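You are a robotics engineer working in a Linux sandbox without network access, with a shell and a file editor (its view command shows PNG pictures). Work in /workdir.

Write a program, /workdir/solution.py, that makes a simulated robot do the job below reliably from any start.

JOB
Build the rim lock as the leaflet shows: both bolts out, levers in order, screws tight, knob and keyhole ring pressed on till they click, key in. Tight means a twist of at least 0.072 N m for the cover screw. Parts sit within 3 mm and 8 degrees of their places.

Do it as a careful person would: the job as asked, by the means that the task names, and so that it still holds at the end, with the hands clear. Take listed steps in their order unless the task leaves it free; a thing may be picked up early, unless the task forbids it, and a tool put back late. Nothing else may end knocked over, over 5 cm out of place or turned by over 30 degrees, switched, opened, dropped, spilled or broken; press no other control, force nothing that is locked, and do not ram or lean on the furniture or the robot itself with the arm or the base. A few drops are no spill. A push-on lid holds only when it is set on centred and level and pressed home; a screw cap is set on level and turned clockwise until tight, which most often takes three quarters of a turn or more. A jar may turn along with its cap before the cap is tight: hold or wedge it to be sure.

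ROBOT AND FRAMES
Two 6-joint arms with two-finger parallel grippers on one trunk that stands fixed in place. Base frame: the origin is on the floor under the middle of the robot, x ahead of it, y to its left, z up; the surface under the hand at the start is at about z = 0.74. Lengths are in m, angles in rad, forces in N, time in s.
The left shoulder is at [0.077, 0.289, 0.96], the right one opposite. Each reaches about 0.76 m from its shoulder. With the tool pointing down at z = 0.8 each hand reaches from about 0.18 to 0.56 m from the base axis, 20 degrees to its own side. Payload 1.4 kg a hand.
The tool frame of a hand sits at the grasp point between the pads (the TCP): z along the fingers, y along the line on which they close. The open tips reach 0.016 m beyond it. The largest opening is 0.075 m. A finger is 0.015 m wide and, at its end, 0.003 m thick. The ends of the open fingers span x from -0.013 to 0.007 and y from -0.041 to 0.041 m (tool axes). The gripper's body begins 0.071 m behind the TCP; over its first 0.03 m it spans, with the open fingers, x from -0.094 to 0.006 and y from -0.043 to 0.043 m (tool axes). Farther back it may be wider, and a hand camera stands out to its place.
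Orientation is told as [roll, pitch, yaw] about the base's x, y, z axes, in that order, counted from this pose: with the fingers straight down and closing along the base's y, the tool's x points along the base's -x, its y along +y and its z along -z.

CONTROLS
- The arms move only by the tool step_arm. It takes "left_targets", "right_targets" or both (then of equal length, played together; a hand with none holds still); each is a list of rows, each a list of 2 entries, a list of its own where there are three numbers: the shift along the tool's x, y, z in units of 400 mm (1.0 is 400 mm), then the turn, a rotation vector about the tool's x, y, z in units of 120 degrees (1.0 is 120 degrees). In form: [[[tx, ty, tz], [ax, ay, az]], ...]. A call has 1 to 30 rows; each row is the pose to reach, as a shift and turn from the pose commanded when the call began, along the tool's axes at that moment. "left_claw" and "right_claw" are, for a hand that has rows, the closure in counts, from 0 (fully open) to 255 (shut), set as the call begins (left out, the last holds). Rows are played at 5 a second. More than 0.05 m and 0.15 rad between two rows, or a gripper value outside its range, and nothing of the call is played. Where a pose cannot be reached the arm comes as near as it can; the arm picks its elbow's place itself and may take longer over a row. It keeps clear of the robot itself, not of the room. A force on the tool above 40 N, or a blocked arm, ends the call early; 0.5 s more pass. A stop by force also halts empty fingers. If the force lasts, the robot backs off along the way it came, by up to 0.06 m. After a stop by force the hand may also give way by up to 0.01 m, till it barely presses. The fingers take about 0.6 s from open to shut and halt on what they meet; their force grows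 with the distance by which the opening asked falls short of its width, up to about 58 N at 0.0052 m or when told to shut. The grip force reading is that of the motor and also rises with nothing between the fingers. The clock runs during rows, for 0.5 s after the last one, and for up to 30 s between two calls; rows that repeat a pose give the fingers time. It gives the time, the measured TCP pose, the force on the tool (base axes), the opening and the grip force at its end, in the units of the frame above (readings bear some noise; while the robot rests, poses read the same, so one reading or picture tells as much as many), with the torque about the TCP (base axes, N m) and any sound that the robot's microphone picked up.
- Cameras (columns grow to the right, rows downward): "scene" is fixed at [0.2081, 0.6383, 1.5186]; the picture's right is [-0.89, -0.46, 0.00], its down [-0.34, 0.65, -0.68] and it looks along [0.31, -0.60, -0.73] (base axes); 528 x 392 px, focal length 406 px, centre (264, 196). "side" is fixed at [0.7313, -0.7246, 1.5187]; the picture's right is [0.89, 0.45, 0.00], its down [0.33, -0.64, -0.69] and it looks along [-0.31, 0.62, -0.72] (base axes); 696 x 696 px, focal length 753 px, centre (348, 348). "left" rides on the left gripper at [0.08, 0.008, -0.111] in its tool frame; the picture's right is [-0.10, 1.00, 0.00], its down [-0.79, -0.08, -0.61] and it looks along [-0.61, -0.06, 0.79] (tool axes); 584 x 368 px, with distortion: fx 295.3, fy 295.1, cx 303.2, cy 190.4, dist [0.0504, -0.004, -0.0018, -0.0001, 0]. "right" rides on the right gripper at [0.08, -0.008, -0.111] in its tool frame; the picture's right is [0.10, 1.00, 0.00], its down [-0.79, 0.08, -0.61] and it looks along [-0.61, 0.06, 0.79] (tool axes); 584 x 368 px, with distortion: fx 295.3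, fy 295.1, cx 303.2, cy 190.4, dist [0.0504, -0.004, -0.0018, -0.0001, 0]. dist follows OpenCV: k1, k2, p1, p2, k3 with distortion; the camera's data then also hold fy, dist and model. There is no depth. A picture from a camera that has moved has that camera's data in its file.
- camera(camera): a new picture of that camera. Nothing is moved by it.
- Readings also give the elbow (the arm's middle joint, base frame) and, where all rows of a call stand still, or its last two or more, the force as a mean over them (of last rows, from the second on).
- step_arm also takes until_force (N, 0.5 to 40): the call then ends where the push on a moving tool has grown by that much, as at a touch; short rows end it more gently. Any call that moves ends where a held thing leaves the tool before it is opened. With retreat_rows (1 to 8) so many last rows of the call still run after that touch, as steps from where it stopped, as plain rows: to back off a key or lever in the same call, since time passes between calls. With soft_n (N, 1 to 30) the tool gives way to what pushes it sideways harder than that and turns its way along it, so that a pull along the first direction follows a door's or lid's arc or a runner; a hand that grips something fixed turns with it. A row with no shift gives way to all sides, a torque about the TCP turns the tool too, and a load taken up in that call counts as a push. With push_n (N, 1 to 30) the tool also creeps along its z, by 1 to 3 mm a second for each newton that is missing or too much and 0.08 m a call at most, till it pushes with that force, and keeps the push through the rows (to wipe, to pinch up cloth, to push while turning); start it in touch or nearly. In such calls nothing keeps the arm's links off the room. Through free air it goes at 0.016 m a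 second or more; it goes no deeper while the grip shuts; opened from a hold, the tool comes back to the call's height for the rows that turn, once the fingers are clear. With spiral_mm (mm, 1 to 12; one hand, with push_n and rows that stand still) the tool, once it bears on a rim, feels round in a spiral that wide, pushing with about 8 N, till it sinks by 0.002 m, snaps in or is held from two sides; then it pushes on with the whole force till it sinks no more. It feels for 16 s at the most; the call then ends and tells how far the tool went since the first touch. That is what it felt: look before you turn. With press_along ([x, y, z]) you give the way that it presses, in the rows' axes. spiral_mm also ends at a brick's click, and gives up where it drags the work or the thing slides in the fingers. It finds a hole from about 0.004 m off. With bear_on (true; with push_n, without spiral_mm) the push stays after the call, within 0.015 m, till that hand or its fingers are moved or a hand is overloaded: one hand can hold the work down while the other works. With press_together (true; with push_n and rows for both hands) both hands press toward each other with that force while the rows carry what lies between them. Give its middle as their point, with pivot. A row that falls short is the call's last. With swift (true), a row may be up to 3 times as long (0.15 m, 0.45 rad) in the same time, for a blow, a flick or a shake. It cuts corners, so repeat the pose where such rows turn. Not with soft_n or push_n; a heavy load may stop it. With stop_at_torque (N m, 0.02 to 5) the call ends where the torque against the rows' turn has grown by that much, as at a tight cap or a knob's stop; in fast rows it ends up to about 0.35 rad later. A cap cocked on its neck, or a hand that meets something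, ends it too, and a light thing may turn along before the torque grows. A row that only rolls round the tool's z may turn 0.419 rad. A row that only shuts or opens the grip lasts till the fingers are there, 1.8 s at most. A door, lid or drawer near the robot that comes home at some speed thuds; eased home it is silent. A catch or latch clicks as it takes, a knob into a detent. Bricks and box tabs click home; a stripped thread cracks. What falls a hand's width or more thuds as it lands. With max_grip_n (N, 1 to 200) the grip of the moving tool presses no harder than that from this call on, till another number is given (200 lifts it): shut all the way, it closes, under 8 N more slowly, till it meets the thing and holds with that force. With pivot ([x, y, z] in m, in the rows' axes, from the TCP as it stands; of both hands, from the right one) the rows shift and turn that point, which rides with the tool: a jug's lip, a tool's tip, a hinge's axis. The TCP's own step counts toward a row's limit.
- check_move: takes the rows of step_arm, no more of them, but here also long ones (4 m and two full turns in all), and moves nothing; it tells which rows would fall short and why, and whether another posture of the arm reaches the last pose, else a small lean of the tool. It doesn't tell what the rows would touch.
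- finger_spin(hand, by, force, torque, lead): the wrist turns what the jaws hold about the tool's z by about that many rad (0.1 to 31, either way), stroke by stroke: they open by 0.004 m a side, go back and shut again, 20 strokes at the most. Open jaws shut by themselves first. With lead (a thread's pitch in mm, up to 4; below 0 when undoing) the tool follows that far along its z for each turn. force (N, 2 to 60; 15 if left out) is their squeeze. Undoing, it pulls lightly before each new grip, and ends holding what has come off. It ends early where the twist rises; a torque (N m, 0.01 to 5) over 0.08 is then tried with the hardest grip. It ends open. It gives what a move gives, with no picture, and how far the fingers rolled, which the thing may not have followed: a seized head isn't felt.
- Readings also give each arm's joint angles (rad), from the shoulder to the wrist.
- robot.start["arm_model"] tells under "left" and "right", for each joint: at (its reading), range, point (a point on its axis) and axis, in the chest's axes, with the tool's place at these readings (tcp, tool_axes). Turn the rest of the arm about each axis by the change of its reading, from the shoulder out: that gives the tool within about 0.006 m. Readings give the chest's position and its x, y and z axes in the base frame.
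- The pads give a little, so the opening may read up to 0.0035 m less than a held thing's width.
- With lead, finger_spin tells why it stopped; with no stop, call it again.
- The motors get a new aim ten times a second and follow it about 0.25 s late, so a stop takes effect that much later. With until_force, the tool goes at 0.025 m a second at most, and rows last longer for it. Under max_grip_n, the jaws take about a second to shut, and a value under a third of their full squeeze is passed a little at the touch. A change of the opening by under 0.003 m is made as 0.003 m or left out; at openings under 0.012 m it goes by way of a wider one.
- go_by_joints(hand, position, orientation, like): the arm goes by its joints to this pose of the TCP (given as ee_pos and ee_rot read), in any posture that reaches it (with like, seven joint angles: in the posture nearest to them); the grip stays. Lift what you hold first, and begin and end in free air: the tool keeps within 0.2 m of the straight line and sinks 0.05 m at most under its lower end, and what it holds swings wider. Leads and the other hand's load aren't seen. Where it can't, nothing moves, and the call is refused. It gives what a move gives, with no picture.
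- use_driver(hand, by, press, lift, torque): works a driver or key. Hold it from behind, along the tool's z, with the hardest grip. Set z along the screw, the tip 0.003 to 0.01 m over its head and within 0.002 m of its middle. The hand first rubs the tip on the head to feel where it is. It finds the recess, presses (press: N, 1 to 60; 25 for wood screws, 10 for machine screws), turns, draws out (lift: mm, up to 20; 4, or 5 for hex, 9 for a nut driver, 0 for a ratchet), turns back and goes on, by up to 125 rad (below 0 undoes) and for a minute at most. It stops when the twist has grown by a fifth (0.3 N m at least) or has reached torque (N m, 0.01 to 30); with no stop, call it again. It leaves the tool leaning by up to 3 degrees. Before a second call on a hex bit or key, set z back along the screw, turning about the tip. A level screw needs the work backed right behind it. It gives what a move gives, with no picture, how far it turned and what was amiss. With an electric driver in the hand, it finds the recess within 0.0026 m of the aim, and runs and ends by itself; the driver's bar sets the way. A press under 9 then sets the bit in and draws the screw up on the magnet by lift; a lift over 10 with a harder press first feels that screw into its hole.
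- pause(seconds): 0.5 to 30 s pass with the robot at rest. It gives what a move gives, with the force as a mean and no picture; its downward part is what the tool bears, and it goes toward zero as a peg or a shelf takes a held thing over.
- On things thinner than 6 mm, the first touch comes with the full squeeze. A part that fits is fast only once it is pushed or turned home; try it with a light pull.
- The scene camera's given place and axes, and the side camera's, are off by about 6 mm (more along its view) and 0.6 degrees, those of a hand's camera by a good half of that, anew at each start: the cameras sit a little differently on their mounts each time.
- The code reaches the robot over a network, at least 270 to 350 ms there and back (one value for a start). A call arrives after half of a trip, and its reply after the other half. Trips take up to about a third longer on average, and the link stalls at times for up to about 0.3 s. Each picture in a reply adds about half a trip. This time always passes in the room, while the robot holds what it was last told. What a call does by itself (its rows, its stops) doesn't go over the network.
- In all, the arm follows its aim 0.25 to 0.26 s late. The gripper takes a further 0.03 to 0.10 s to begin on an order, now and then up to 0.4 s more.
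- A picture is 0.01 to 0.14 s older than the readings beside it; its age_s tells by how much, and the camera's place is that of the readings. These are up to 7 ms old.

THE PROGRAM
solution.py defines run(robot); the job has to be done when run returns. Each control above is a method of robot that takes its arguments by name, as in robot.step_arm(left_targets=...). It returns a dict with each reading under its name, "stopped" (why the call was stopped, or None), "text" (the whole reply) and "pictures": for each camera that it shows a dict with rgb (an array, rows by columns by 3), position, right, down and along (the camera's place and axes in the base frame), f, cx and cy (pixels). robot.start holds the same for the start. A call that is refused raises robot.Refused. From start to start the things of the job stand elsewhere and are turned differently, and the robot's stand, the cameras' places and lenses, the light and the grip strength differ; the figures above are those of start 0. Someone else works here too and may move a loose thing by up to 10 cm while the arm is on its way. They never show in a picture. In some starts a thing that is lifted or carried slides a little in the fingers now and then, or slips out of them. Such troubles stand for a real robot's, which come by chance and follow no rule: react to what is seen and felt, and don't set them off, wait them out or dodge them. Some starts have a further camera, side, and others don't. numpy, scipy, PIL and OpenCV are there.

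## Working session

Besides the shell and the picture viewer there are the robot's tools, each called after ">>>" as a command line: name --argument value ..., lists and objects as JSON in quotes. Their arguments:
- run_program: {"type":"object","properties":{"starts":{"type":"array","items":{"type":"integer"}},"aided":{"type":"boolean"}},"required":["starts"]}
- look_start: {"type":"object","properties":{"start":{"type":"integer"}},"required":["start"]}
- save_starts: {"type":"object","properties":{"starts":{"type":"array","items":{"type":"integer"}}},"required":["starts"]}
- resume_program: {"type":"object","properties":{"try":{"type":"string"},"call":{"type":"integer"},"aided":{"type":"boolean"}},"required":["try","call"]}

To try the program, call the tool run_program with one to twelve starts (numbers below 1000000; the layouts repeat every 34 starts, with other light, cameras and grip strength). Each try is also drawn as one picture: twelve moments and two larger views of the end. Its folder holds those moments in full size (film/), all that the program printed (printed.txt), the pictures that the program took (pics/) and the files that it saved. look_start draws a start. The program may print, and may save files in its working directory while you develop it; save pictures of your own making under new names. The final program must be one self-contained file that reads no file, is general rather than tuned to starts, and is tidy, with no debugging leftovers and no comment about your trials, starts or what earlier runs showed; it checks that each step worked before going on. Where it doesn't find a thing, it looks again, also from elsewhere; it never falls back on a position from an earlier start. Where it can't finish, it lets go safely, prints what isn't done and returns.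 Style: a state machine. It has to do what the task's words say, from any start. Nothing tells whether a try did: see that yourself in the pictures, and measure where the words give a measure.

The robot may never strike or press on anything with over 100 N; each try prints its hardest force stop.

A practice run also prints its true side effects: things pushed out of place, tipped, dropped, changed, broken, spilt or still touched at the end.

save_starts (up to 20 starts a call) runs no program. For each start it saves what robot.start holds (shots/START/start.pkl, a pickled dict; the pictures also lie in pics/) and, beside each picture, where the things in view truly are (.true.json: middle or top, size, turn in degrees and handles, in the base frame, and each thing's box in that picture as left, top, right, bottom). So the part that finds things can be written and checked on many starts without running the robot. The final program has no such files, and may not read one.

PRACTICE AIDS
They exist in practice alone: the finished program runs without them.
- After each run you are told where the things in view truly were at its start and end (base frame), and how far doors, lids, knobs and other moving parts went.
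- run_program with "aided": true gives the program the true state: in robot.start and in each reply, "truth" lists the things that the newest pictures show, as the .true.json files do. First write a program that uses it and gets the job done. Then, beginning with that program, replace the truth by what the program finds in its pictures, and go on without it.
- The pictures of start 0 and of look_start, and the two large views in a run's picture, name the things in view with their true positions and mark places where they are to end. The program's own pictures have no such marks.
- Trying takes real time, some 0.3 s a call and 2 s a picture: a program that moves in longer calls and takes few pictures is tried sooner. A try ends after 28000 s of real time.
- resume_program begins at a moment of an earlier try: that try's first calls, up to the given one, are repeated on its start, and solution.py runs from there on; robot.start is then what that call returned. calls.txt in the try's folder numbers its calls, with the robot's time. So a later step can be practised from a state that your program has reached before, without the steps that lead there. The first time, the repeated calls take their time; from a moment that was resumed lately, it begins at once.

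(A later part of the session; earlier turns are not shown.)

```bash
cd /workdir && cat src/f_arm.py src/e_kin.py
```

```text
# ---------------------------------------------------------------- one arm

TIPS = 16 * Z


def hand_points(opening):
    """Points on the fingers, palm, wrist and camera, in the tool's frame."""
    points = []
    for z in (16, 14, 11, 8, 4, 0, -5, -11, -18, -26, -37, -50):
        back, front, inner, outer = (np.interp(-z, -FINGER[:, 0], column) for column in FINGER.T[1:])
        points += [(x, side * (opening / 2 + y), z) for x in np.linspace(back, front, 5 if z > 6 else 7)
                   for y in (inner, outer) for side in (1, -1)]
    points += itertools.product(np.linspace(-94, 9, 6), np.linspace(-48, 48, 6), [-55])
    points += itertools.product((-94, -44, 9), (-48, 48), (-80, -105))
    points += itertools.product((-85, -44, -5), (-38, 38), (-140, -200))
    points += itertools.product((40, 74, 102), (-20, 20), (-104, -132))
    return np.array(points)


def hand_shapes(opening):
    return [(FINGERS[side], pose((0, side * opening / 2, 0))) for side in (1, -1)] + [(PALM, pose())]


def platform_gap(points):
    """How far points stay from the platform that the arms stand on."""
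    return np.maximum(points[..., 0] - 160, points[..., 2] - 860)


def glide(start, end, stride=30.0, with_start=False):
    """Evenly spaced poses on the straight way from start to end."""
    shift, swing = end[:3, 3] - start[:3, 3], rotvec(end[:3, :3] @ start[:3, :3].T)
    count = int(max(np.linalg.norm(shift) / stride, np.linalg.norm(swing) / 0.1)) + 1
    return [nudged(start, np.r_[shift, swing] * k / count, start[:3, 3]) for k in range(not with_start, count + 1)]


def way_in(tools):
    """The direction from which the open hand comes to a thing that lies on the bench."""
    return unit(Z - 2 * tools[..., :3, 2])


def camera_pose(picture):
    axes = np.array([picture["right"], picture["down"], picture["along"]]).T
    return pose(np.array(picture["position"]) * 1000, Rotation.from_matrix(axes).as_matrix())


class Uncharted:
    """What is taken for granted about the bench until it has been surveyed."""
    HEADROOM = 90

    def roof(self, points):
        return TABLE + 35

    def leaflet_gap(self, points):
        return LEAFLET_FOOT + LEAFLET_SLOPE * (points[..., 2] - TABLE) - points[..., 0]


class Arm:
    """Moves one hand in true coordinates and takes its pictures.

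    The motors' readings are off by a constant angle and a little sag at each joint, and the
    camera and the shoulder sit a little off their mounts. `errors` holds all that once it has
    been measured. The first joint also has some play, which is kept track of as it turns.
    """
    SAFE_HEIGHT = TABLE + 125
    LAG = np.array([2.5, 3.5, 6.5, 6.5, 2.8, 3.0]) / 1000
    SHAKE = np.outer([1, -0.85, 0.7, -0.55, 0.4, -0.25, 0.1, 0], [8, 12, -11, 16, 12, 14]) / 1000
    ERROR_DOUBT = np.r_[np.radians([2.0] * 6), 5e-5, 8e-5, 2e-4, 2e-4, sigmas(0.8, 0.3), sigmas(5, 0.7)]
    PLAY = 0.0015
    STIFFNESS = np.array([80, 80, 80, 10, 10, 10]) * 1000.0
    ATTITUDES = [turn(Z, yaw) @ turn(Y, -tilt) @ turn(X, lean) @ HAND_DOWN
                 for yaw in range(-165, 180, 15) for tilt in (-20, -10, 0, 10, 20, 30) for lean in (-15, 0, 15)]

    def __init__(self, robot, side):
        self.robot, self.side = robot, side
        self.sign = 1 if side == "left" else -1
        self.linkage = Linkage(robot.start["arm_model"][side], np.array(robot.start["chest position"]))
        self.swing, self.play_taken, self.clicked = 0.0, 0.0, False
        self.take(robot.start)
        self.lose_aim()
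        self.mount = inv(self.reading) @ camera_pose(robot.start["pictures"][side])
        self.balance = colour_balance(robot.start["pictures"][side]["rgb"])
        self.errors = np.zeros(len(self.ERROR_DOUBT))
        self.unload()
        self.ground = Uncharted()

    def take(self, reply):
        """Keeps the readings of a reply."""
        orientation = Rotation.from_euler("xyz", reply[f"{self.side}_ee_rot"]).as_matrix() @ HAND_DOWN
        reading = pose(np.array(reply[f"{self.side}_ee_pos"]) * 1000, orientation)
        swing = self.linkage.joints(reading)[0]
        self.swing, self.play_taken = swing, np.clip(self.play_taken + self.swing - swing, -self.PLAY, self.PLAY)
        self.reading = nudged(reading, np.r_[0, 0, 0, Z * self.play_taken], self.linkage.base)
        self.opening = reply[f"{self.side}_opening"] * 1000
        self.clicked |= bool(re.search("heard:.*(snap|click)", reply["text"]))
        self.reply = reply

    # ---- readings and true poses

    def camera(self, reading, errors):
        joints = self.linkage.joints(reading)
        frames = self.linkage.frames(joints)
        weight = apply(reading, (-44, 0, -110))
        levers = [np.cross(f[:3, k], f[:3, 3] - weight)[2] for f, k in zip(frames[1:5], Linkage.AXES[1:5])]
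        joints += errors[:6] + np.r_[0, errors[6:10] * levers, 0]
        camera = self.linkage.tool(joints) @ self.mount @ pose(errors[10:13], rot(errors[13:16]))
        return nudged(camera, errors[16:], self.linkage.base)

    def true_pose(self, reading):
        return self.camera(reading, self.errors) @ inv(self.mount)

    @property
    def tool(self):
        return self.true_pose(self.reading)

    def rough_joints(self, tools):
        shoulder = nudged(pose(), self.errors[16:], self.linkage.base)
        mount = self.mount @ pose(self.errors[10:13], rot(self.errors[13:16]))
        return self.linkage.joints(inv(shoulder) @ tools @ self.mount @ inv(mount)) - self.errors[:6]

    def leeway(self, tools):
        return self.linkage.leeway(self.rough_joints(tools))

    def reading_for(self, tool):
        if self.leeway(tool) < -3:
            raise Setback(f"a pose is out of the {self.side} arm's reach")
        reading = self.linkage.tool(self.rough_joints(tool))
        return reading @ inv(self.true_pose(reading)) @ tool

    # ---- moves

    def lose_aim(self):
        self.aim, self.aim_known = self.reading, False

    def try_play(self, aims, **options):
        """Commands a row of poses, given as the motors read them, and tells whether it was played to its end."""
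        for chunk in np.array_split(np.array(aims), (len(aims) - 1) // 30 + 1):
            rows = [[list(s[:3, 3] / 400), list(np.degrees(rotvec(s[:3, :3])) / 120)] for s in inv(self.aim) @ chunk]
            self.take(self.robot.step_arm(**{f"{self.side}_targets": rows}, **options))
            self.aim = chunk[-1]
            if self.reply["stopped"] or "out of reach" in self.reply["text"]:
                self.lose_aim()
                return False
        return True

    def play(self, aims, **options):
        if not self.try_play(aims, **options):
            raise Setback(self.reply["stopped"] or f"the {self.side} hand fell short of a pose")

    def compliance(self, tool, point=TIPS):
        """By how much each joint's aim has to lead for every newton that a point of the tool presses down."""
        frames = self.linkage.frames(self.rough_joints(tool) + self.errors[:6])
        arms = [np.cross(apply(frames[-1], point) - f[:3, 3], f[:3, k])[2] for f, k in zip(frames, Linkage.AXES)]
        return np.nan_to_num(arms) / self.STIFFNESS

    def droop(self, tool):
        """By how much the load pulls each joint down."""
        return self.weight * self.compliance(tool, self.load.mean(0)) if self.weight else 0.0

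    def aims_for(self, tools, forces=0.0, point=TIPS):
        """Aims that take the hand from the first of some poses through the others, pressing down with some forces.

        Each leads its pose by as much as friction, the load and the force hold the joints back.
        """
        joints, lags = self.linkage.joints(np.array([self.reading_for(tool) for tool in tools])), [np.zeros(6)]
        for turned in np.nan_to_num(np.diff(joints, axis=0)):
            lags.append(np.clip(lags[-1] + 2 * turned, -self.LAG, self.LAG))
        leads = np.array(lags) - self.droop(tools[-1]) + np.outer(forces, self.compliance(tools[-1], point))
        return list(self.linkage.tool(joints + leads)[1:])

    def move(self, target, stride=15.0, force=0.0):
        self.follow(self.aims_for(glide(self.tool, target, stride, True), force))

    def rock(self, aims):
        """Plays aims that swing to and fro and die away, which leaves the first joint in the middle of its play."""
        self.play(glide(self.aim, aims[0], 15.0) + aims[1:])
        self.play_taken = 0.0
        self.take(self.reply)

    def ease(self, target, *onward, force=0.0):
        """Goes to a pose, shakes the friction out of the joints there, and goes on through some further poses."""
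        joints = self.linkage.joints(self.reading_for(target)) - self.droop(target)
        forces = force * np.linspace(0, 1, len(onward) + 1) ** 4
        self.rock([*self.linkage.tool(joints + np.r_[self.SHAKE[-1:], self.SHAKE]), *self.aims_for([target, *onward], forces)])

    def land(self, target, way, height):
        """Comes straight down on a pose, and again if the fingertips end too far off. They may stop short on the table."""
        short = max(TABLE + 1.3 - apply(target, hand_points(self.opening))[:, 2].min(), 0)
        lead = np.zeros(3)
        for attempt in range(6):
            goal = shifted(target, lead - min(2 * short, 2) * Z)
            self.ease(*glide(shifted(goal, height * way), goal, 4.0, True))
            miss = twist_between(self.tool, target, TIPS)[:3]
            miss[2] = min(miss[2] + short, 0) if short else miss[2]
            harmless = 0.4 * (miss @ target[:3, 1]) * target[:3, 1]
            if np.linalg.norm((miss - harmless) / (1.3, 1.3, 0.8)) < 1 + attempt / 5 or np.linalg.norm(miss) > 10:
                break
            lead = np.clip(lead + 0.4 * miss, -1.5, 1.5)
        if np.linalg.norm(miss) > 4:
            raise Setback(f"something is in the way of the {self.side} hand")

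    def press(self):
        """Presses straight down, harder and harder, till something clicks or the robot will press no more."""
        start, compliance = self.aim, self.compliance(self.tool)
        for force in (6, 10, 14, 18, 22, 26, 30, 33, 40):
            aim = self.linkage.tool(self.linkage.joints(start) + compliance * force)
            if not self.try_play(glide(self.aim, aim, 6.0) + [aim] * 2):
                return
            if self.clicked:
                break
        self.play(glide(self.aim, start, 10.0))

    def drag(self, by):
        """Bears lightly on what the fingertips touch, and draws it along."""
        start = self.tool
        self.move(start, force=3.0)
        self.move(shifted(start, by), 5.0, 3.0)
        self.move(shifted(self.tool, 20 * Z))

    def outline(self, joints):
        """Where the points of the hand and of its load truly are at some joint angles."""
        return apply(self.true_pose(self.linkage.tool(joints)), np.vstack([hand_points(self.opening), self.load]))

    def lifted(self, joints, rise, back):
        """Joint angles with the tool that much higher and nearer. At its limits the arm draws in and the wrist gives way."""
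        inward = -turn(Z, np.degrees(joints[0])) @ X
        options = self.linkage.joints(np.array([shifted(self.linkage.tool(joints), Z * rise + inward * (back + by))
                                                for by in np.linspace(0, rise, 8)]))
        bent = np.nan_to_num(options[:, 2], nan=-np.pi) > min(joints[2], self.linkage.STRETCHED + 0.06) - 1e-6
        chosen = options[bent.argmax()] if bent.any() else joints
        return np.clip(chosen, self.linkage.limits[:, 0] + 0.02, self.linkage.limits[:, 1] - 0.02)

    def route(self, start, end, level):
        """Joint angles for the way up, across and down. The hand and its load cross above a level, clear of the leaflet."""
        def climb(joints, back=0.0):
            rise = max(0.0, level - self.outline(joints)[:, 2].min())
            return [self.lifted(joints, by, back) for by in np.linspace(0, rise, int(rise / 20) + 2)]

        def leaflet_gap(way):
            return min(self.ground.leaflet_gap(self.outline(joints)).min() for joints in way)

        up, down = climb(start), climb(end)
        sweep = np.linspace(up[-1], down[-1], int(np.abs(down[-1] - up[-1]).max() / 0.09) + 2)
        for back in range(0, 200, 30):
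            across = [climb(joints, back)[-1] for joints in sweep]
            if leaflet_gap(across) > min(20, leaflet_gap([up[-1], down[-1]]) - 4):
                break
        return up, across, down[::-1]

    def travel(self, target):
        """Goes to a pose in free air, no higher than it takes to clear what lies beneath the way."""
        start, end = self.linkage.joints(self.reading), self.linkage.joints(self.reading_for(target))
        points = np.vstack([self.outline(joints) for joints in self.route(start, end, self.SAFE_HEIGHT)[1]])
        spare = (points[:, 2] - self.ground.roof(points)).min() - self.ground.HEADROOM
        up, across, down = self.route(start, end, self.SAFE_HEIGHT - max(spare, 0))
        if not self.aim_known:
            self.follow(self.linkage.tool(np.array(up)))
            self.regain_aim()
            up = up[-1:]
        self.follow(self.linkage.tool(np.array([*up[1:], *across, *down]) - self.droop(target)))

    def unload(self):
        self.load, self.weight = np.zeros((0, 3)), 0.0

    def follow(self, poses):
        self.play([aim for a, b in zip([self.aim, *poses], poses) for aim in glide(a, b, 40.0)])

    def regain_aim(self):
        """Commands an absolute pose, so that the relative rows count from a known one."""
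        angles = Rotation.from_matrix(self.aim[:3, :3] @ HAND_DOWN).as_euler("xyz")
        self.take(self.robot.go_by_joints(hand=self.side, position=list(self.aim[:3, 3] / 1000),
                                          orientation=list(angles)))
        self.aim_known = True

    def set_opening(self, width, force=200):
        claw = int(np.clip(round(255 * (1 - width / WIDEST)), 0, 255))
        for play in (self.try_play, self.play):
            if play([self.aim] * (4 if force > 8 else 8), max_grip_n=force, **{f"{self.side}_claw": claw}):
                break

    def open_wide(self):
        if self.opening < WIDEST - 1:
            self.set_opening(WIDEST)

    def withdraw(self):
        """Lets go of whatever the fingers may have caught, and takes them back and up as far as that can be done."""
        self.unload()
        self.try_play(glide(self.aim, self.reading))
        self.set_opening(self.opening + 4)
        self.try_play(glide(self.aim, shifted(self.reading, 30 * way_in(self.reading)), 8.0))

    @property
    def rest(self):
        return pose((230, self.sign * 400, 960), turn(Z, self.sign * 20) @ HAND_DOWN)

    @property
    def parked(self):
        return np.linalg.norm((self.tool - self.rest)[:3, 3]) < 40

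    def park(self):
        if not self.parked:
            self.travel(self.rest)

    # ---- pictures

    def place(self, view):
        """Sets the camera's pose, its colours and the hand's shapes of a picture by the present calibration."""
        view.camera, view.balance = self.camera(view.reading, self.errors), self.balance
        view.hand = [(shape, inv(self.mount) @ where) for shape, where in view.shapes]

    def look(self):
        self.take(self.robot.pause(seconds=0.5))
        view = View(self.robot.camera(camera=self.side)["pictures"][self.side])
        view.arm, view.reading, view.shapes = self, self.reading, hand_shapes(self.opening)
        self.place(view)
        return view

    def find_eye(self, pictures):
        """Measures where the camera sits on the hand, from the mean of some pictures of the open fingers."""
        hand = pose(Z * 2 * TABLE)
        view = View(dict(pictures[0], rgb=np.mean([picture["rgb"] for picture in pictures], axis=0)), hand @ self.mount)
        match = Match([view], open_jaws(self.sign))
        jaws = match.search(hand, view.camera, steps(9, 0.6), steps(9, 0.6), steps(15, 1.5), [0], [0], [0])
        jaws = match.refine(jaws, view.camera, sigmas(4, 0.2), (2.5, 2, 1.5, 1, 0.7, 0.7, 0.7))
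        self.mount = inv(jaws) @ view.camera

    def vantages(self, spot, distances):
        """Reachable poses from which the camera has a spot in plain sight, and how poor each view is."""
        sight = self.mount[:3, :3] @ unit(np.array([0, -0.27, 1]))
        tools = np.array([pose(spot - r @ (self.mount[:3, 3] + sight * d), r) for d in distances for r in self.ATTITUDES])
        slants = np.degrees(np.arccos(-tools[:, 2, :3] @ sight))
        flaws = np.maximum(slants, 22) + np.repeat(distances, len(self.ATTITUDES)) / 8 - min(distances) / 8
        ok = self.leeway(tools) > 5
        points = apply_each(tools[ok], hand_points(WIDEST)[::3])
        ok[ok] = ((points[..., 2] > self.ground.roof(points) + 35) & (self.ground.leaflet_gap(points) > 15)
                  & (platform_gap(points) > 25)).all(1)
        return tools[ok], flaws[ok]

    def effort(self, tools):
        """Degrees by which the busiest joint has to turn to get to each pose."""
        return np.degrees(np.abs(self.rough_joints(tools) - self.linkage.joints(self.reading)).max(-1))

    def look_at(self, spot, distances):
        tools, flaws = self.vantages(spot, distances)
        if not len(tools):
            raise Setback(f"the {self.side} camera cannot be brought to a place")
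        self.travel(tools[np.argmin(flaws + 0.25 * self.effort(tools))])
        return self.look()

    def stereo(self, spot, tools, flaws):
        """How poor the best pair of some vantages is that see a spot from well apart, and that pair."""
        if not len(tools):
            return np.inf, []
        sights = unit(apply_each(tools, self.mount[None, :3, 3])[:, 0] - spot)
        some = np.argsort(flaws + 0.05 * self.effort(tools))[:400]
        apart = np.degrees(np.arccos(np.clip(sights[some] @ sights[some].T, -1, 1)))
        joints = np.degrees(self.rough_joints(tools[some]))
        costs = (flaws[some, None] + flaws[some] + 1.5 * np.maximum(32 - apart, 0)
                 + 0.05 * np.abs(joints[:, None] - joints).max(-1))
        return costs.min(), tools[some[list(np.unravel_index(costs.argmin(), costs.shape))]]

# ---------------------------------------------------------------- arm geometry

def spun(axis, angles):
    """Poses that turn about the x, y or z axis (0, 1 or 2) by an array of angles."""
    i, j = (axis + 1) % 3, (axis + 2) % 3
    t = np.tile(np.eye(4), (*np.shape(angles), 1, 1))
    t[..., i, i] = t[..., j, j] = np.cos(angles)
    t[..., j, i] = np.sin(angles)
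    t[..., i, j] = -t[..., j, i]
    return t


class Linkage:
    """Kinematics of one arm. At zero the upper arm stands, the forearm is level and the hand hangs."""
    AXES = (2, 1, 1, 1, 0, 2)
    STRETCHED = 0.2 - np.pi / 2

    def __init__(self, model, chest):
        moving = [0, 1, 3, 4, 5, 6]
        at, limits, axes, points = (np.array(model[k])[moving] for k in ("at", "range", "axis", "point"))
        points = (points + chest) * 1000
        tool = pose((np.array(model["tcp"]) + chest) * 1000, Rotation.from_matrix(model["tool_axes"]).as_matrix().T)
        wrist = points[4] + axes[4] * ((points[5] - points[4]) @ axes[4])
        self.base = np.r_[points[0, :2], points[1, 2]]
        self.lengths = np.linalg.norm(np.diff([self.base, *points[1:4], wrist], axis=0), axis=1)
        self.wrist = apply(inv(tool), wrist)
        offset, upper, fore, drop = self.lengths
        self.links = [pose(self.base), pose(X * offset), pose(Z * upper), pose(X * fore), pose(-Z * drop), pose()]
        self.flange = inv(pose(self.wrist, HAND_DOWN))
        start = self.joints(tool)
        signs = np.sign([frame[:3, k] @ axis for frame, k, axis in zip(self.frames(start), self.AXES, axes)])
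        self.limits = np.sort(start[:, None] + signs[:, None] * (limits - at[:, None]))

    def frames(self, joints):
        """The pose of each link, and last that of the tool."""
        frames = [np.eye(4)]
        for link, axis, angle in zip(self.links, self.AXES, np.moveaxis(joints, -1, 0)):
            frames.append(frames[-1] @ link @ spun(axis, angle))
        return frames[1:] + [frames[-1] @ self.flange]

    def tool(self, joints):
        return self.frames(joints)[-1]

    def joints(self, tool):
        """Joint angles for tool poses; NaN where the arm is too short."""
        offset, upper, fore, drop = self.lengths
        x, y, z = np.moveaxis(tool[..., :3, :3] @ self.wrist + tool[..., :3, 3] - self.base, -1, 0)
        yaw = np.arctan2(y, x)
        m = spun(2, -yaw)[..., :3, :3] @ tool[..., :3, :3] @ HAND_DOWN
        pitch = np.arctan2(m[..., 0, 2], m[..., 2, 2])
        out, up = np.hypot(x, y) - offset + drop * np.sin(pitch), z + drop * np.cos(pitch)
        span = np.hypot(out, up)
        with np.errstate(invalid="ignore"):
            shoulder = np.arctan2(out, up) - np.arccos((upper ** 2 + span ** 2 - fore ** 2) / (2 * upper * span))
            elbow = np.arcsin((upper ** 2 + fore ** 2 - span ** 2) / (2 * upper * fore))
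            side = -np.arcsin(m[..., 1, 2])
        return np.stack([yaw, shoulder, elbow, pitch - shoulder - elbow, side,
                         np.arctan2(m[..., 1, 0], m[..., 1, 1])], -1)

    def leeway(self, joints):
        """Degrees left to the nearest joint limit or to the stretched elbow."""
        room = np.minimum(joints - self.limits[:, 0], self.limits[:, 1] - joints)
        room[..., 2] = np.minimum(room[..., 2], (joints[..., 2] - self.STRETCHED) / 2)
        return np.degrees(np.nan_to_num(room.min(-1), nan=-1.0))
```

```bash
cd /workdir && cat src/k_hold.py src/k_screw.py src/k_hunt.py
```

```text
# ---------------------------------------------------------------- a part in a hand

def track(match, guess, frame, doubt, *searches, toll=0.0):
    """Score and pose of a thing that most likely lies at the guess, but may have moved within some ranges.

    A move has to improve the score by `toll` for each mm.
    """
    spreads = (1.5, 1, 0.7, 0.7)
    near = match.refine(guess, frame, doubt, spreads)
    best = match.score(near), near
    bar = 1.15 * best[0] + 0.03
    for ranges in searches:
        far = match.refine(match.search(guess, frame, *ranges), frame, 3 * doubt, spreads)
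        score, way = match.score(far), np.linalg.norm(apply(far - near, match.shape.skin), axis=1).max()
        if score - toll * way > bar:
            best, bar = (score, far), score - toll * way
    return best


class Hold:
    """A part between the fingers of one hand."""
    SPOTS = np.dstack(np.meshgrid(steps(4, 0.25), steps(4, 0.25)))
    SWINGS, BEARING, TURNING = (2.0, 3.5, 5.0, 5.0), 0.4, 1.15

    def __init__(self, bench, arm, part, grip, where):
        """Shuts the fingers on a part that is at `where`."""
        self.bench, self.arm, self.part, self.grip = bench, arm, part, grip
        off = inv(arm.tool) @ where @ grip.tool
        self.in_hand = self.seat = pose(off[:3, 3] * (1, 0, 1), rot(rotvec(off[:3, :3]) * Y)) @ inv(grip.tool)
        arm.clicked = part.fast = False
        self.centre_search((0, 0))
        if grip.width < 13:
            arm.set_opening(0, 3)
        arm.set_opening(0)

    def bear(self):
        self.arm.load, self.arm.weight = apply(self.in_hand, self.part.shape.some(200)), self.part.weight

    @property
    def where(self):
        return self.arm.tool @ self.in_hand

    @property
    def firm(self):
        return max(0.85 * self.grip.width - 4.3, 0.6) < self.arm.opening < self.grip.width + 2

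    def tool_for(self, where):
        return where @ inv(self.in_hand)

    def inspect(self, view):
        """Measures how the part sits in the fingers, starting from where it was last seen to come to rest."""
        tool, where = self.arm.tool, self.arm.tool @ self.seat
        up = (where[:3, :3] @ self.part.home[2, :3]) if self.grip.final else Z
        frame = pose(apply(tool, Z * 10), np.c_[unit(np.cross(tool[:3, 1], up)), tool[:3, 1],
                                                unit(np.cross(np.cross(tool[:3, 1], up), tool[:3, 1]))])
        large = self.part.shape.radius > 20
        slips = [(steps(6, 1), steps(1, 1), steps(6, 2), [0], steps(12, 2), steps(2, 2)),
                 (steps(2, 1), steps(1, 1), steps(2, 2), [0], steps(6, 2), steps(20, 1))] if large else []
        score, where = track(self.bench.match([view], self.part, where), where, frame,
                             sigmas((0.7, 0.4, 0.6), (0.7, 1.5, 1.5)), *slips, toll=0.006)
        self.in_hand = inv(tool) @ where
        shift, angle = self.part.apart(self.seat, self.in_hand)
        if large and (shift > 1.5 or angle > 2.5):
            self.seat = self.in_hand
        self.part.where = None
        self.bear()
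        return score

    def seen_from(self, view):
        """The part's pose as the other hand's camera has it, found by way of the fingers that hold it."""
        tool, fingers = self.arm.tool, hand_shapes(self.arm.opening)[:2]
        match = Match([view], Group((self.part.shape, self.in_hand), *fingers))
        frame = pose(apply(tool, TIPS), view.camera[:3, :3])
        tool = match.search(tool, frame, steps(9, 1), steps(9, 1), steps(6, 3), [0], [0], steps(2, 2))
        tool = match.refine(tool, frame, sigmas(2, 1))
        match = Match([view], self.part.shape, [(shape, tool @ where) for shape, where in fingers])
        return track(match, tool @ self.in_hand, tool @ pose(10 * Z), sigmas(0.7, (0.5, 2, 1)),
                     (steps(2, 1), [0], [0], [0], steps(10, 1), [0]), toll=0.006)[1]

    # ---- feeling it into its place

    def offset(self, home):
        return apply(self.where, self.part.tip) - apply(home, self.part.tip)

    def centre_search(self, spot):
        """Sets how likely the way in is to lie at each of the spots."""
        self.belief = 1 / (1 + ((self.SPOTS - spot) ** 2).sum(-1) / 4) ** 2

    def stir(self, home, spot, heights, swings, forces):
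        """Circles about a spot at some heights, twisting a little and bearing down, and tells where the part ends up."""
        part, arm, phases = self.part, self.arm, self.TURNING * np.arange(len(heights))
        tip = apply(home, part.tip)
        twist = min(0.8 / np.linalg.norm((apply(home, part.shape.skin) - tip)[:, :2], axis=1).max(), 0.09) / 4
        tools = [self.tool_for(nudged(home, np.r_[spot + swing * np.array([np.cos(phase), np.sin(phase)]),
                                                  height, 0, 0, twist * swing * np.sin(0.7 * phase)], tip))
                 for height, swing, phase in zip(heights, swings, phases)]
        arm.rock(arm.aims_for([arm.tool, *tools], np.r_[0, forces], apply(self.in_hand, part.tip)))
        return self.offset(home)

    def tap(self, home, spot, rim, swing):
        """Comes down on a rim, and slides over it in a widening spiral with a light load."""
        rows = np.arange(28)
        return self.stir(home, spot, rim + np.interp(rows, (0, 2, 20, 27), (3, -1, -1, -2.5)),
                         np.interp(rows, (1, 18, 21, 27), (0, swing, swing, 0)),
                         np.interp(rows, (0, 2, 20, 27), (0, self.BEARING, self.BEARING, 1)))

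    def push(self, home, start):
        rows = np.arange(10)
        return self.stir(home, start[:2], np.interp(rows, (-1, 4), (start[2], max(start[2] - 6, self.part.drop))),
                         np.interp(rows, (-1, 3, 9), (0, 1.5, 0)), np.interp(rows, (2, 8), (0, 1)))

    def feel_in(self, home):
        """Works the part down as far as it goes, trying again beside where it is held up, and tells whether it is in."""
        part, height = self.part, self.part.entry
        for swing in self.SWINGS:
            spot = self.SPOTS.reshape(-1, 2)[ndimage.gaussian_filter(self.belief, 2).argmax()]
            at = self.tap(home, spot, height, swing)
            if height - at[2] > 4:
                self.centre_search(np.clip(0.7 * at[:2], -1.5, 1.5))
            while height - at[2] > 1.5 and at[2] > part.drop + 0.5:
                height, at = at[2], self.push(home, at)
            if (height := at[2]) < part.enough:
                return True
            self.belief *= 1 - 0.6 * np.exp(-((self.SPOTS - spot) ** 2).sum(-1) / swing) * (swing > 2)
        return False

    def line_up(self, home):
        """Shifts a bolt, which is free to slide in its place, till it stands out as far as it should."""
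        for _ in range(5):
            if abs(short := 0.4 - self.offset(home) @ home[:3, 0]) < 0.7:
                break
            goal = shifted(self.arm.tool, short * home[:3, 0] - Z)
            self.arm.ease(*glide(shifted(goal, 5 * Z), goal, 2.0, True), force=0.5)

    def let_go(self, way):
        """Opens the fingers as far as there is room, and takes them away."""
        arm = self.arm
        self.part.where, self.part.fast = self.where, arm.clicked
        arm.play([arm.reading] * 2)
        arm.set_opening(roomiest_opening(arm.tool, self.grip.width, RELEASE, self.bench.others(self.part)))
        arm.unload()
        arm.move(shifted(arm.tool, way), 8.0)


# ---------------------------------------------------------------- turning a screw with the fingers

class Spinner:
    """One hand, upright over a screw that stands in its hole."""
    YAWS = np.arange(360, -360, -7.5)
    PITCH, TIGHT = 0.7, 0.1
    OPEN, SHUT = 19.0, 6.5

    def __init__(self, bench, screw):
        self.bench, self.screw = bench, screw
        self.home = bench.case.where @ screw.home
        self.arm = bench.use(max(bench.arms, key=lambda arm: len(self.sweep(arm))))
        self.yaws = self.sweep(self.arm)
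        if len(self.yaws) < 8:
            raise Setback(f"no hand can turn the {screw.name}")

    def tools(self, yaws):
        """Poses with the fingertips round the head, just above the cover."""
        return np.array([pose(apply(self.home, Z * 31), turn(Z, yaw) @ HAND_DOWN) for yaw in yaws])

    def sweep(self, arm):
        """The longest clockwise run of yaws that an arm can go through."""
        tools = self.tools(self.YAWS)
        runs, count = ndimage.label(np.minimum(arm.leeway(tools), arm.leeway(moved(tools, 18 * Z))) > 3)
        return max((self.YAWS[runs == k + 1] for k in range(count)), key=len, default=[])

    def measure(self):
        """Looks at the screw, and tells how far it stands above its seat."""
        self.arm.set_opening(self.OPEN)
        self.arm.travel(shifted(self.tools(self.yaws)[0], 14 * Z))
        view = self.arm.look()
        self.home = self.bench.sight_lock(view) @ self.screw.home
        guess = shifted(self.home, Z * (self.screw.where - self.home)[2, 3])
        score, self.screw.where = track(Match([view], SCREW, self.bench.others(self.screw)), guess, self.home,
                                        sigmas((0.4, 0.4, 2), (3, 3, 0.1)), ([0], [0], steps(8, 1), [0], [0], [0]))
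        if score < 0.22:
            raise Setback(f"the {self.screw.name} is not in its hole")
        return (self.screw.where - self.home)[2, 3]

    def run_down(self, depth):
        """Turns the screw in, stroke by stroke, by about that depth or till it grows stiff."""
        arm, tools = self.arm, self.tools(self.yaws)
        aims = arm.aims_for(tools)
        arm.land(tools[0], Z, 10)
        start = arm.aim
        for _ in range(int(depth / self.PITCH * len(self.YAWS) / 2 / len(aims)) + 1):
            start = shifted(start, 0.7 * twist_between(arm.tool, tools[0], TIPS)[:3])
            arm.set_opening(self.SHUT)
            gripped = arm.opening > self.SHUT + 0.3
            stiff = gripped and not arm.try_play(aims, stop_at_torque=self.TIGHT + 0.04)
            arm.set_opening(self.OPEN)
            if stiff or not gripped:
                break
            arm.play([shifted(aim, 4 * Z) for aim in (*aims[::-3], start, start)], swift=True)
            arm.play([shifted(start, 2 * Z), start])
        arm.move(shifted(arm.tool, 14 * Z))

    def tighten(self):
        """Turns on with the wrist's own feel for the twist, and tells whether that rose to the full torque at once."""
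        arm = self.arm
        arm.land(self.tools(self.yaws)[0], Z, 10)
        arm.take(arm.robot.finger_spin(hand=arm.side, by=2.0, force=20, torque=self.TIGHT, lead=self.PITCH))
        rolled = re.search(r"fingers rolled: (-?[\d.]+)", arm.reply["text"])
        tight = "rose to the torque" in arm.reply["text"] and bool(rolled) and abs(float(rolled[1])) < 0.8
        arm.lose_aim()
        arm.move(shifted(arm.tool, 16 * Z))
        return tight


# ---------------------------------------------------------------- looking for a part that has gone astray

def novelty(view, before):
    """From 0 to 1, how much each pixel differs from an earlier picture from the same place, shadows aside."""
    now = view.tints(0.9)
    then = sample(before.tints(0.9), before.project(view.ground(TABLE + 20)))
    then += np.median((now - then)[::4, ::4], axis=(0, 1))
    low, high = (spread(then, np.ones((3, 3), np.uint8)) for spread in (cv2.erode, cv2.dilate))
    change = np.maximum(np.maximum(now - high, (low - now) * np.float32([0.25, 1, 1])), 0)
    return ramp(np.linalg.norm(change / (0.2, 0.06, 0.06), axis=2), 0.4, 1.1)


def jostled(poses, centre, spread, rng):
    """The poses, each shifted and turned at random about a point of the thing."""
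    twists = rng.normal(size=(len(poses), 6)) * spread * (rng.random((len(poses), 6)) < 0.6)
    result = poses.copy()
    result[:, :3, :3] = rot(twists[:, 3:]) @ poses[:, :3, :3]
    result[:, :3, 3] += twists[:, :3] + (poses - result)[:, :3, :3] @ centre
    return result


class Hunt:
    """Looks for a part that may lie anywhere and anyhow, by its colour and by what has changed on the bench."""
    POINTS = 300

    def __init__(self, bench, part, leniency=1.0):
        self.bench, self.part, self.leniency = bench, part, leniency
        self.revisited, self.tried = {}, []

    # ---- pictures

    def add(self, view, before=None):
        """Works out, from -1 to 1, how much each pixel of a picture speaks for the part."""
        bench, part = self.bench, self.part
        view.materials = materials(view)
        table, free, own = (view.materials[name] / np.float32(255) for name in ("table", "free", part.colour))
        table *= 1 - own * (part.colour == "green")
        unlike = [thing for thing in bench.things if part.colour in ("red", "green", "blue") or (
            thing is not bench.case and part.colour in ("brass", "yellow") and thing.colour in ("dark", "steel"))]
        known = silhouette(view, bench.others(part), 2) | (bench.clutter.gap(view.ground(TABLE + 3)) < 3)
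        pro, con = np.where(known, own * ~silhouette(view, bench.others(part, *unlike), 2), 1 - table), table
        if before:
            stale = [(thing.shape, then) for thing, then in before.scene.items()
                     if then is not None and (thing is part or not np.array_equal(then, thing.where))]
            stale += [(thing.shape, thing.where) for thing, then in before.scene.items()
                      if thing.where is not None and thing is not part and not np.array_equal(then, thing.where)]
            fresh, changed = ~silhouette(view, stale, 3), novelty(view, before)
            pro = np.where(fresh, changed * (1 - table), pro)
            con = np.maximum(con, fresh * (1 - 0.7 * own))
        view.signs = (free * (pro - (1 - pro) * con)).astype(np.float32)
        view.materials["sought"] = (127.5 + 127.5 * view.signs).astype(np.uint8)
        return view

    def revisit(self, before):
        if before not in self.revisited:
            view = self.bench.look_from(before.arm, before.arm.true_pose(before.reading))
            self.revisited[before] = self.add(self.bench.register(view) if before in self.bench.lock_views else view, before)
        return self.revisited[before]

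    # ---- poses

    def agreement(self, views, where):
        """From -1 to 1, how much the pixels that a pose covers speak for the part."""
        points, others = apply(where, (self.part.mark or self.part.shape).some(self.POINTS)), self.bench.others(self.part)
        signs = np.concatenate([sample(view.signs, view.project(points))[view.sees(points + Z, others)] for view in views])
        return signs.sum() / (len(signs) + 10)

    def room(self, points):
        return np.minimum(gaps(points, self.bench.others(self.part)), points[..., 2] - TABLE)

    def likelihood(self, views, poses):
        """How well each pose covers the signs of the part, and rests on something without sinking into it."""
        shape = self.part.shape
        points = apply_each(poses, shape.some(self.POINTS))
        cell, covered = 1.3 * np.sqrt(shape.area / self.POINTS), 0.0
        for view in views:
            uv = view.project(points)
            size = cell * view.focal[0] / np.linalg.norm(points[0, 0] - view.eye)
            cells = (uv // size).astype(int) % 32 @ (32, 1) + 1024 * np.arange(len(poses))[:, None]
            covered += (sample(view.signs, uv) / np.bincount(cells.ravel())[cells]).sum(1)
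        room = self.room(points[:, :100] + Z)
        return covered * cell ** 2 / (shape.area / 4 * len(views)) - 2 * (room < 0).mean(1) - 0.03 * room.min(1).clip(2)

    def rough_poses(self, views, spot):
        """A few unlike poses near a spot that suit the signs, by random search."""
        part, shape, rng = self.part, self.part.shape, np.random.default_rng(0)
        square = np.tile(Rotation.create_group("O").as_matrix(), (100, 1, 1))
        turns = np.concatenate([Rotation.random(1200, random_state=0).as_matrix(),
                                spun(2, rng.uniform(0, 2 * np.pi, len(square)))[:, :3, :3] @ square])
        poses = np.array([lying(shape, r, TABLE) for r in turns])
        poses[:, :2, 3] += spot[:2] + rng.normal(size=(len(poses), 2)) * (4 + shape.radius / 5)
        poses[:, 2, 3] += rng.uniform(-0.3, 1, len(poses)).clip(0) * min(self.bench.roof(spot[None])[0] - TABLE, 45)
        scores = np.concatenate([self.likelihood(views, some) for some in np.array_split(poses, 4)])
        for count, scale in zip(np.geomspace(120, 24, 22).astype(int), np.geomspace(1, 0.1, 22)):
            best = np.argsort(-scores)[:count]
            tries = jostled(np.repeat(poses[best], 9, 0), shape.centre, scale * sigmas(6 + shape.radius / 6, 25), rng)
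            tries[::9] = poses[best]
            results = self.likelihood(views, tries).reshape(count, 9)
            poses, scores = tries[results.argmax(1) + 9 * np.arange(count)], results.max(1)
        unlike = []
        for where in poses[np.argsort(-scores)]:
            if all(np.dot(part.apart(where, other), (3, 1)) > 14 for other in unlike):
                unlike.append(where)
        middle = pose(shape.centre)
        flips = [unlike[0] @ middle @ pose(r=turn(axis, 180)) @ inv(middle) for axis in (X, Y, Z)]
        return unlike[:6] + flips

    def settled(self, views, where):
        """Slides a pose along the line of sight till it rests on something, since pictures tell distances poorly."""
        points, slides = apply(where, self.part.shape.skin), steps(10, 0.5)
        sight = unit(sum(unit(view.eye - points.mean(0)) for view in views))
        room = self.room(points + slides[:, None, None] * sight).min(1)
        return shifted(where, sight * slides[np.argmin(np.abs(room - 0.3).clip(0.6) + np.abs(slides) / 4)])

    def polished(self, views, where):
        """Score and mean pose of the fits to each picture by itself, since each camera may be a little off."""
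        centre = self.part.shape.centre
        matches = [self.bench.match([view], self.part, where) for view in views]
        fits = [match.refine(where, pose(apply(where, centre)), sigmas((1.5, 1.5, 0.5), 1.5)) for match in matches]
        twist = np.mean([twist_between(where, fit, centre) for fit in fits], axis=0)
        return np.mean([match.score(fit) for match, fit in zip(matches, fits)]), nudged(where, twist, apply(where, centre))

    def fit(self, views, guess):
        match, frame = self.bench.match(views, self.part, guess), pose(apply(guess, self.part.shape.centre), guess[:3, :3])
        swing = steps(1, 1) * min(8.0, 200 / self.part.shape.radius)
        found = match.search(guess, frame, *[steps(3, 1.5)] * 3, swing, swing, swing)
        found = match.refine(match.refine(found, frame, sigmas(2, 4)), frame, sigmas(2, 4), (1, 0.7, 0.7))
        resting, floating = self.polished(views, self.settled(views, found)), self.polished(views, found)
        return resting if resting[0] > 0.85 * floating[0] else floating

    def convincing(self, score, agreement):
        least = self.part.least_score
        return score > self.leniency * least and score + 0.4 * agreement > np.sqrt(self.leniency) * (least + 0.13)

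    def examine(self, spot):
        """Takes a close look at a spot, and tells whether the part is there."""
        bench, part = self.bench, self.part
        self.tried.append(spot)
        close = [self.add(bench.register(view) if bench.over_lock(spot, 70) else view) for view in bench.look_twice(spot)]
        if not close:
            return False
        if bench.over_lock(spot, 40):
            close += map(self.revisit, bench.lock_views)
        views = list(dict.fromkeys(close + best_views(list(self.revisited.values()), part.shape, pose(spot), [], 2)))
        home, guesses = bench.case.where @ part.home, self.rough_poses(views, spot)
        guesses += [home] if bench.over_lock(spot, 0) else [part.nearest_rest(guess) for guess in guesses[:1] + guesses[-3:]]
        fits = [self.fit(close, guess) for guess in guesses]
        merits = ([score + 0.06 * (part.rests_at(where, 3) or part.apart(where, home)[0] < 3) for score, where in fits]
                  + 0.2 * self.likelihood(views, np.array([where for _, where in fits])))
        score, where = fits[merits.argmax()]
        if not self.convincing(score, self.agreement(views, where)):
            return False
        skin = apply(where, part.shape.skin)
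        alone = gaps(skin, bench.others(part)).min() > 4 and bench.clutter.gap(skin).min() > 2
        part.lay(where, 6 if alone else 2.5)
        return True

    # ---- searches

    def suspects(self, last):
        """The spots at which the pictures show signs of the part, the likeliest first."""
        shape, chart = self.part.shape, Chart(self.revisited.values(), TABLE + 12, [], "sought")
        size = (3 + shape.radius / 2.5) / Chart.CELL
        shares = cv2.GaussianBlur(chart.looks[0].clip(0), (0, 0), size) * 2 * np.pi * (size * Chart.CELL) ** 2 / (shape.area / 6)
        peaks = (shares == ndimage.maximum_filter(shares, int(3 * size))) & (shares > 0.15) & (platform_gap(chart.cells) > 35)
        ranks = np.abs(np.log(shares[peaks])) + np.linalg.norm((chart.cells[peaks] - last)[:, :2], axis=1) / 150
        return [spot for spot in chart.cells[peaks][np.argsort(ranks)]
                if all(np.linalg.norm(spot - other) > 15 for other in self.tried)]

    def search(self, befores, last):
        for before in befores:
            self.revisit(before)
        return any(self.examine(spot) for spot in self.suspects(last)[:3])

    def find(self, last):
        """Looks near where the part was last, then all over the bench, and then once more from other places."""
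        bench, self.part.where = self.bench, None
        near = best_views(bench.bench_views, COVER, flat(*last[:2], TABLE), [], 2)
        first = bench.lock_views + near[:1] if bench.over_lock(last, 90) else near
        if self.search(first, last) or self.search(bench.lock_views + bench.bench_views, last):
            return True
        self.revisited, self.tried = {view: self.add(view) for view in bench.look_round()}, []
        spots = [apply(where, self.part.shape.centre) for _, where in bench.sightings(self.part, list(self.revisited))]
        return any(map(self.examine, spots[:2])) or self.search([], last)

    def at_home(self):
        """Looks at the lock from two sides, and tells whether the part is in its place."""
        bench, part = self.bench, self.part
        views, home = [self.revisit(before) for before in bench.lock_views], bench.case.where @ part.home
        score, part.where = track(bench.match(views, part, home), home, pose(apply(home, part.shape.centre)),
                                  sigmas((1, 1, 1), (1.5, 1.5, 2)), (steps(6, 1), steps(6, 1), steps(3, 3), [0], [0], steps(9, 3)))
        return self.convincing(score, self.agreement(views, part.where)) and part.is_in(home)
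```

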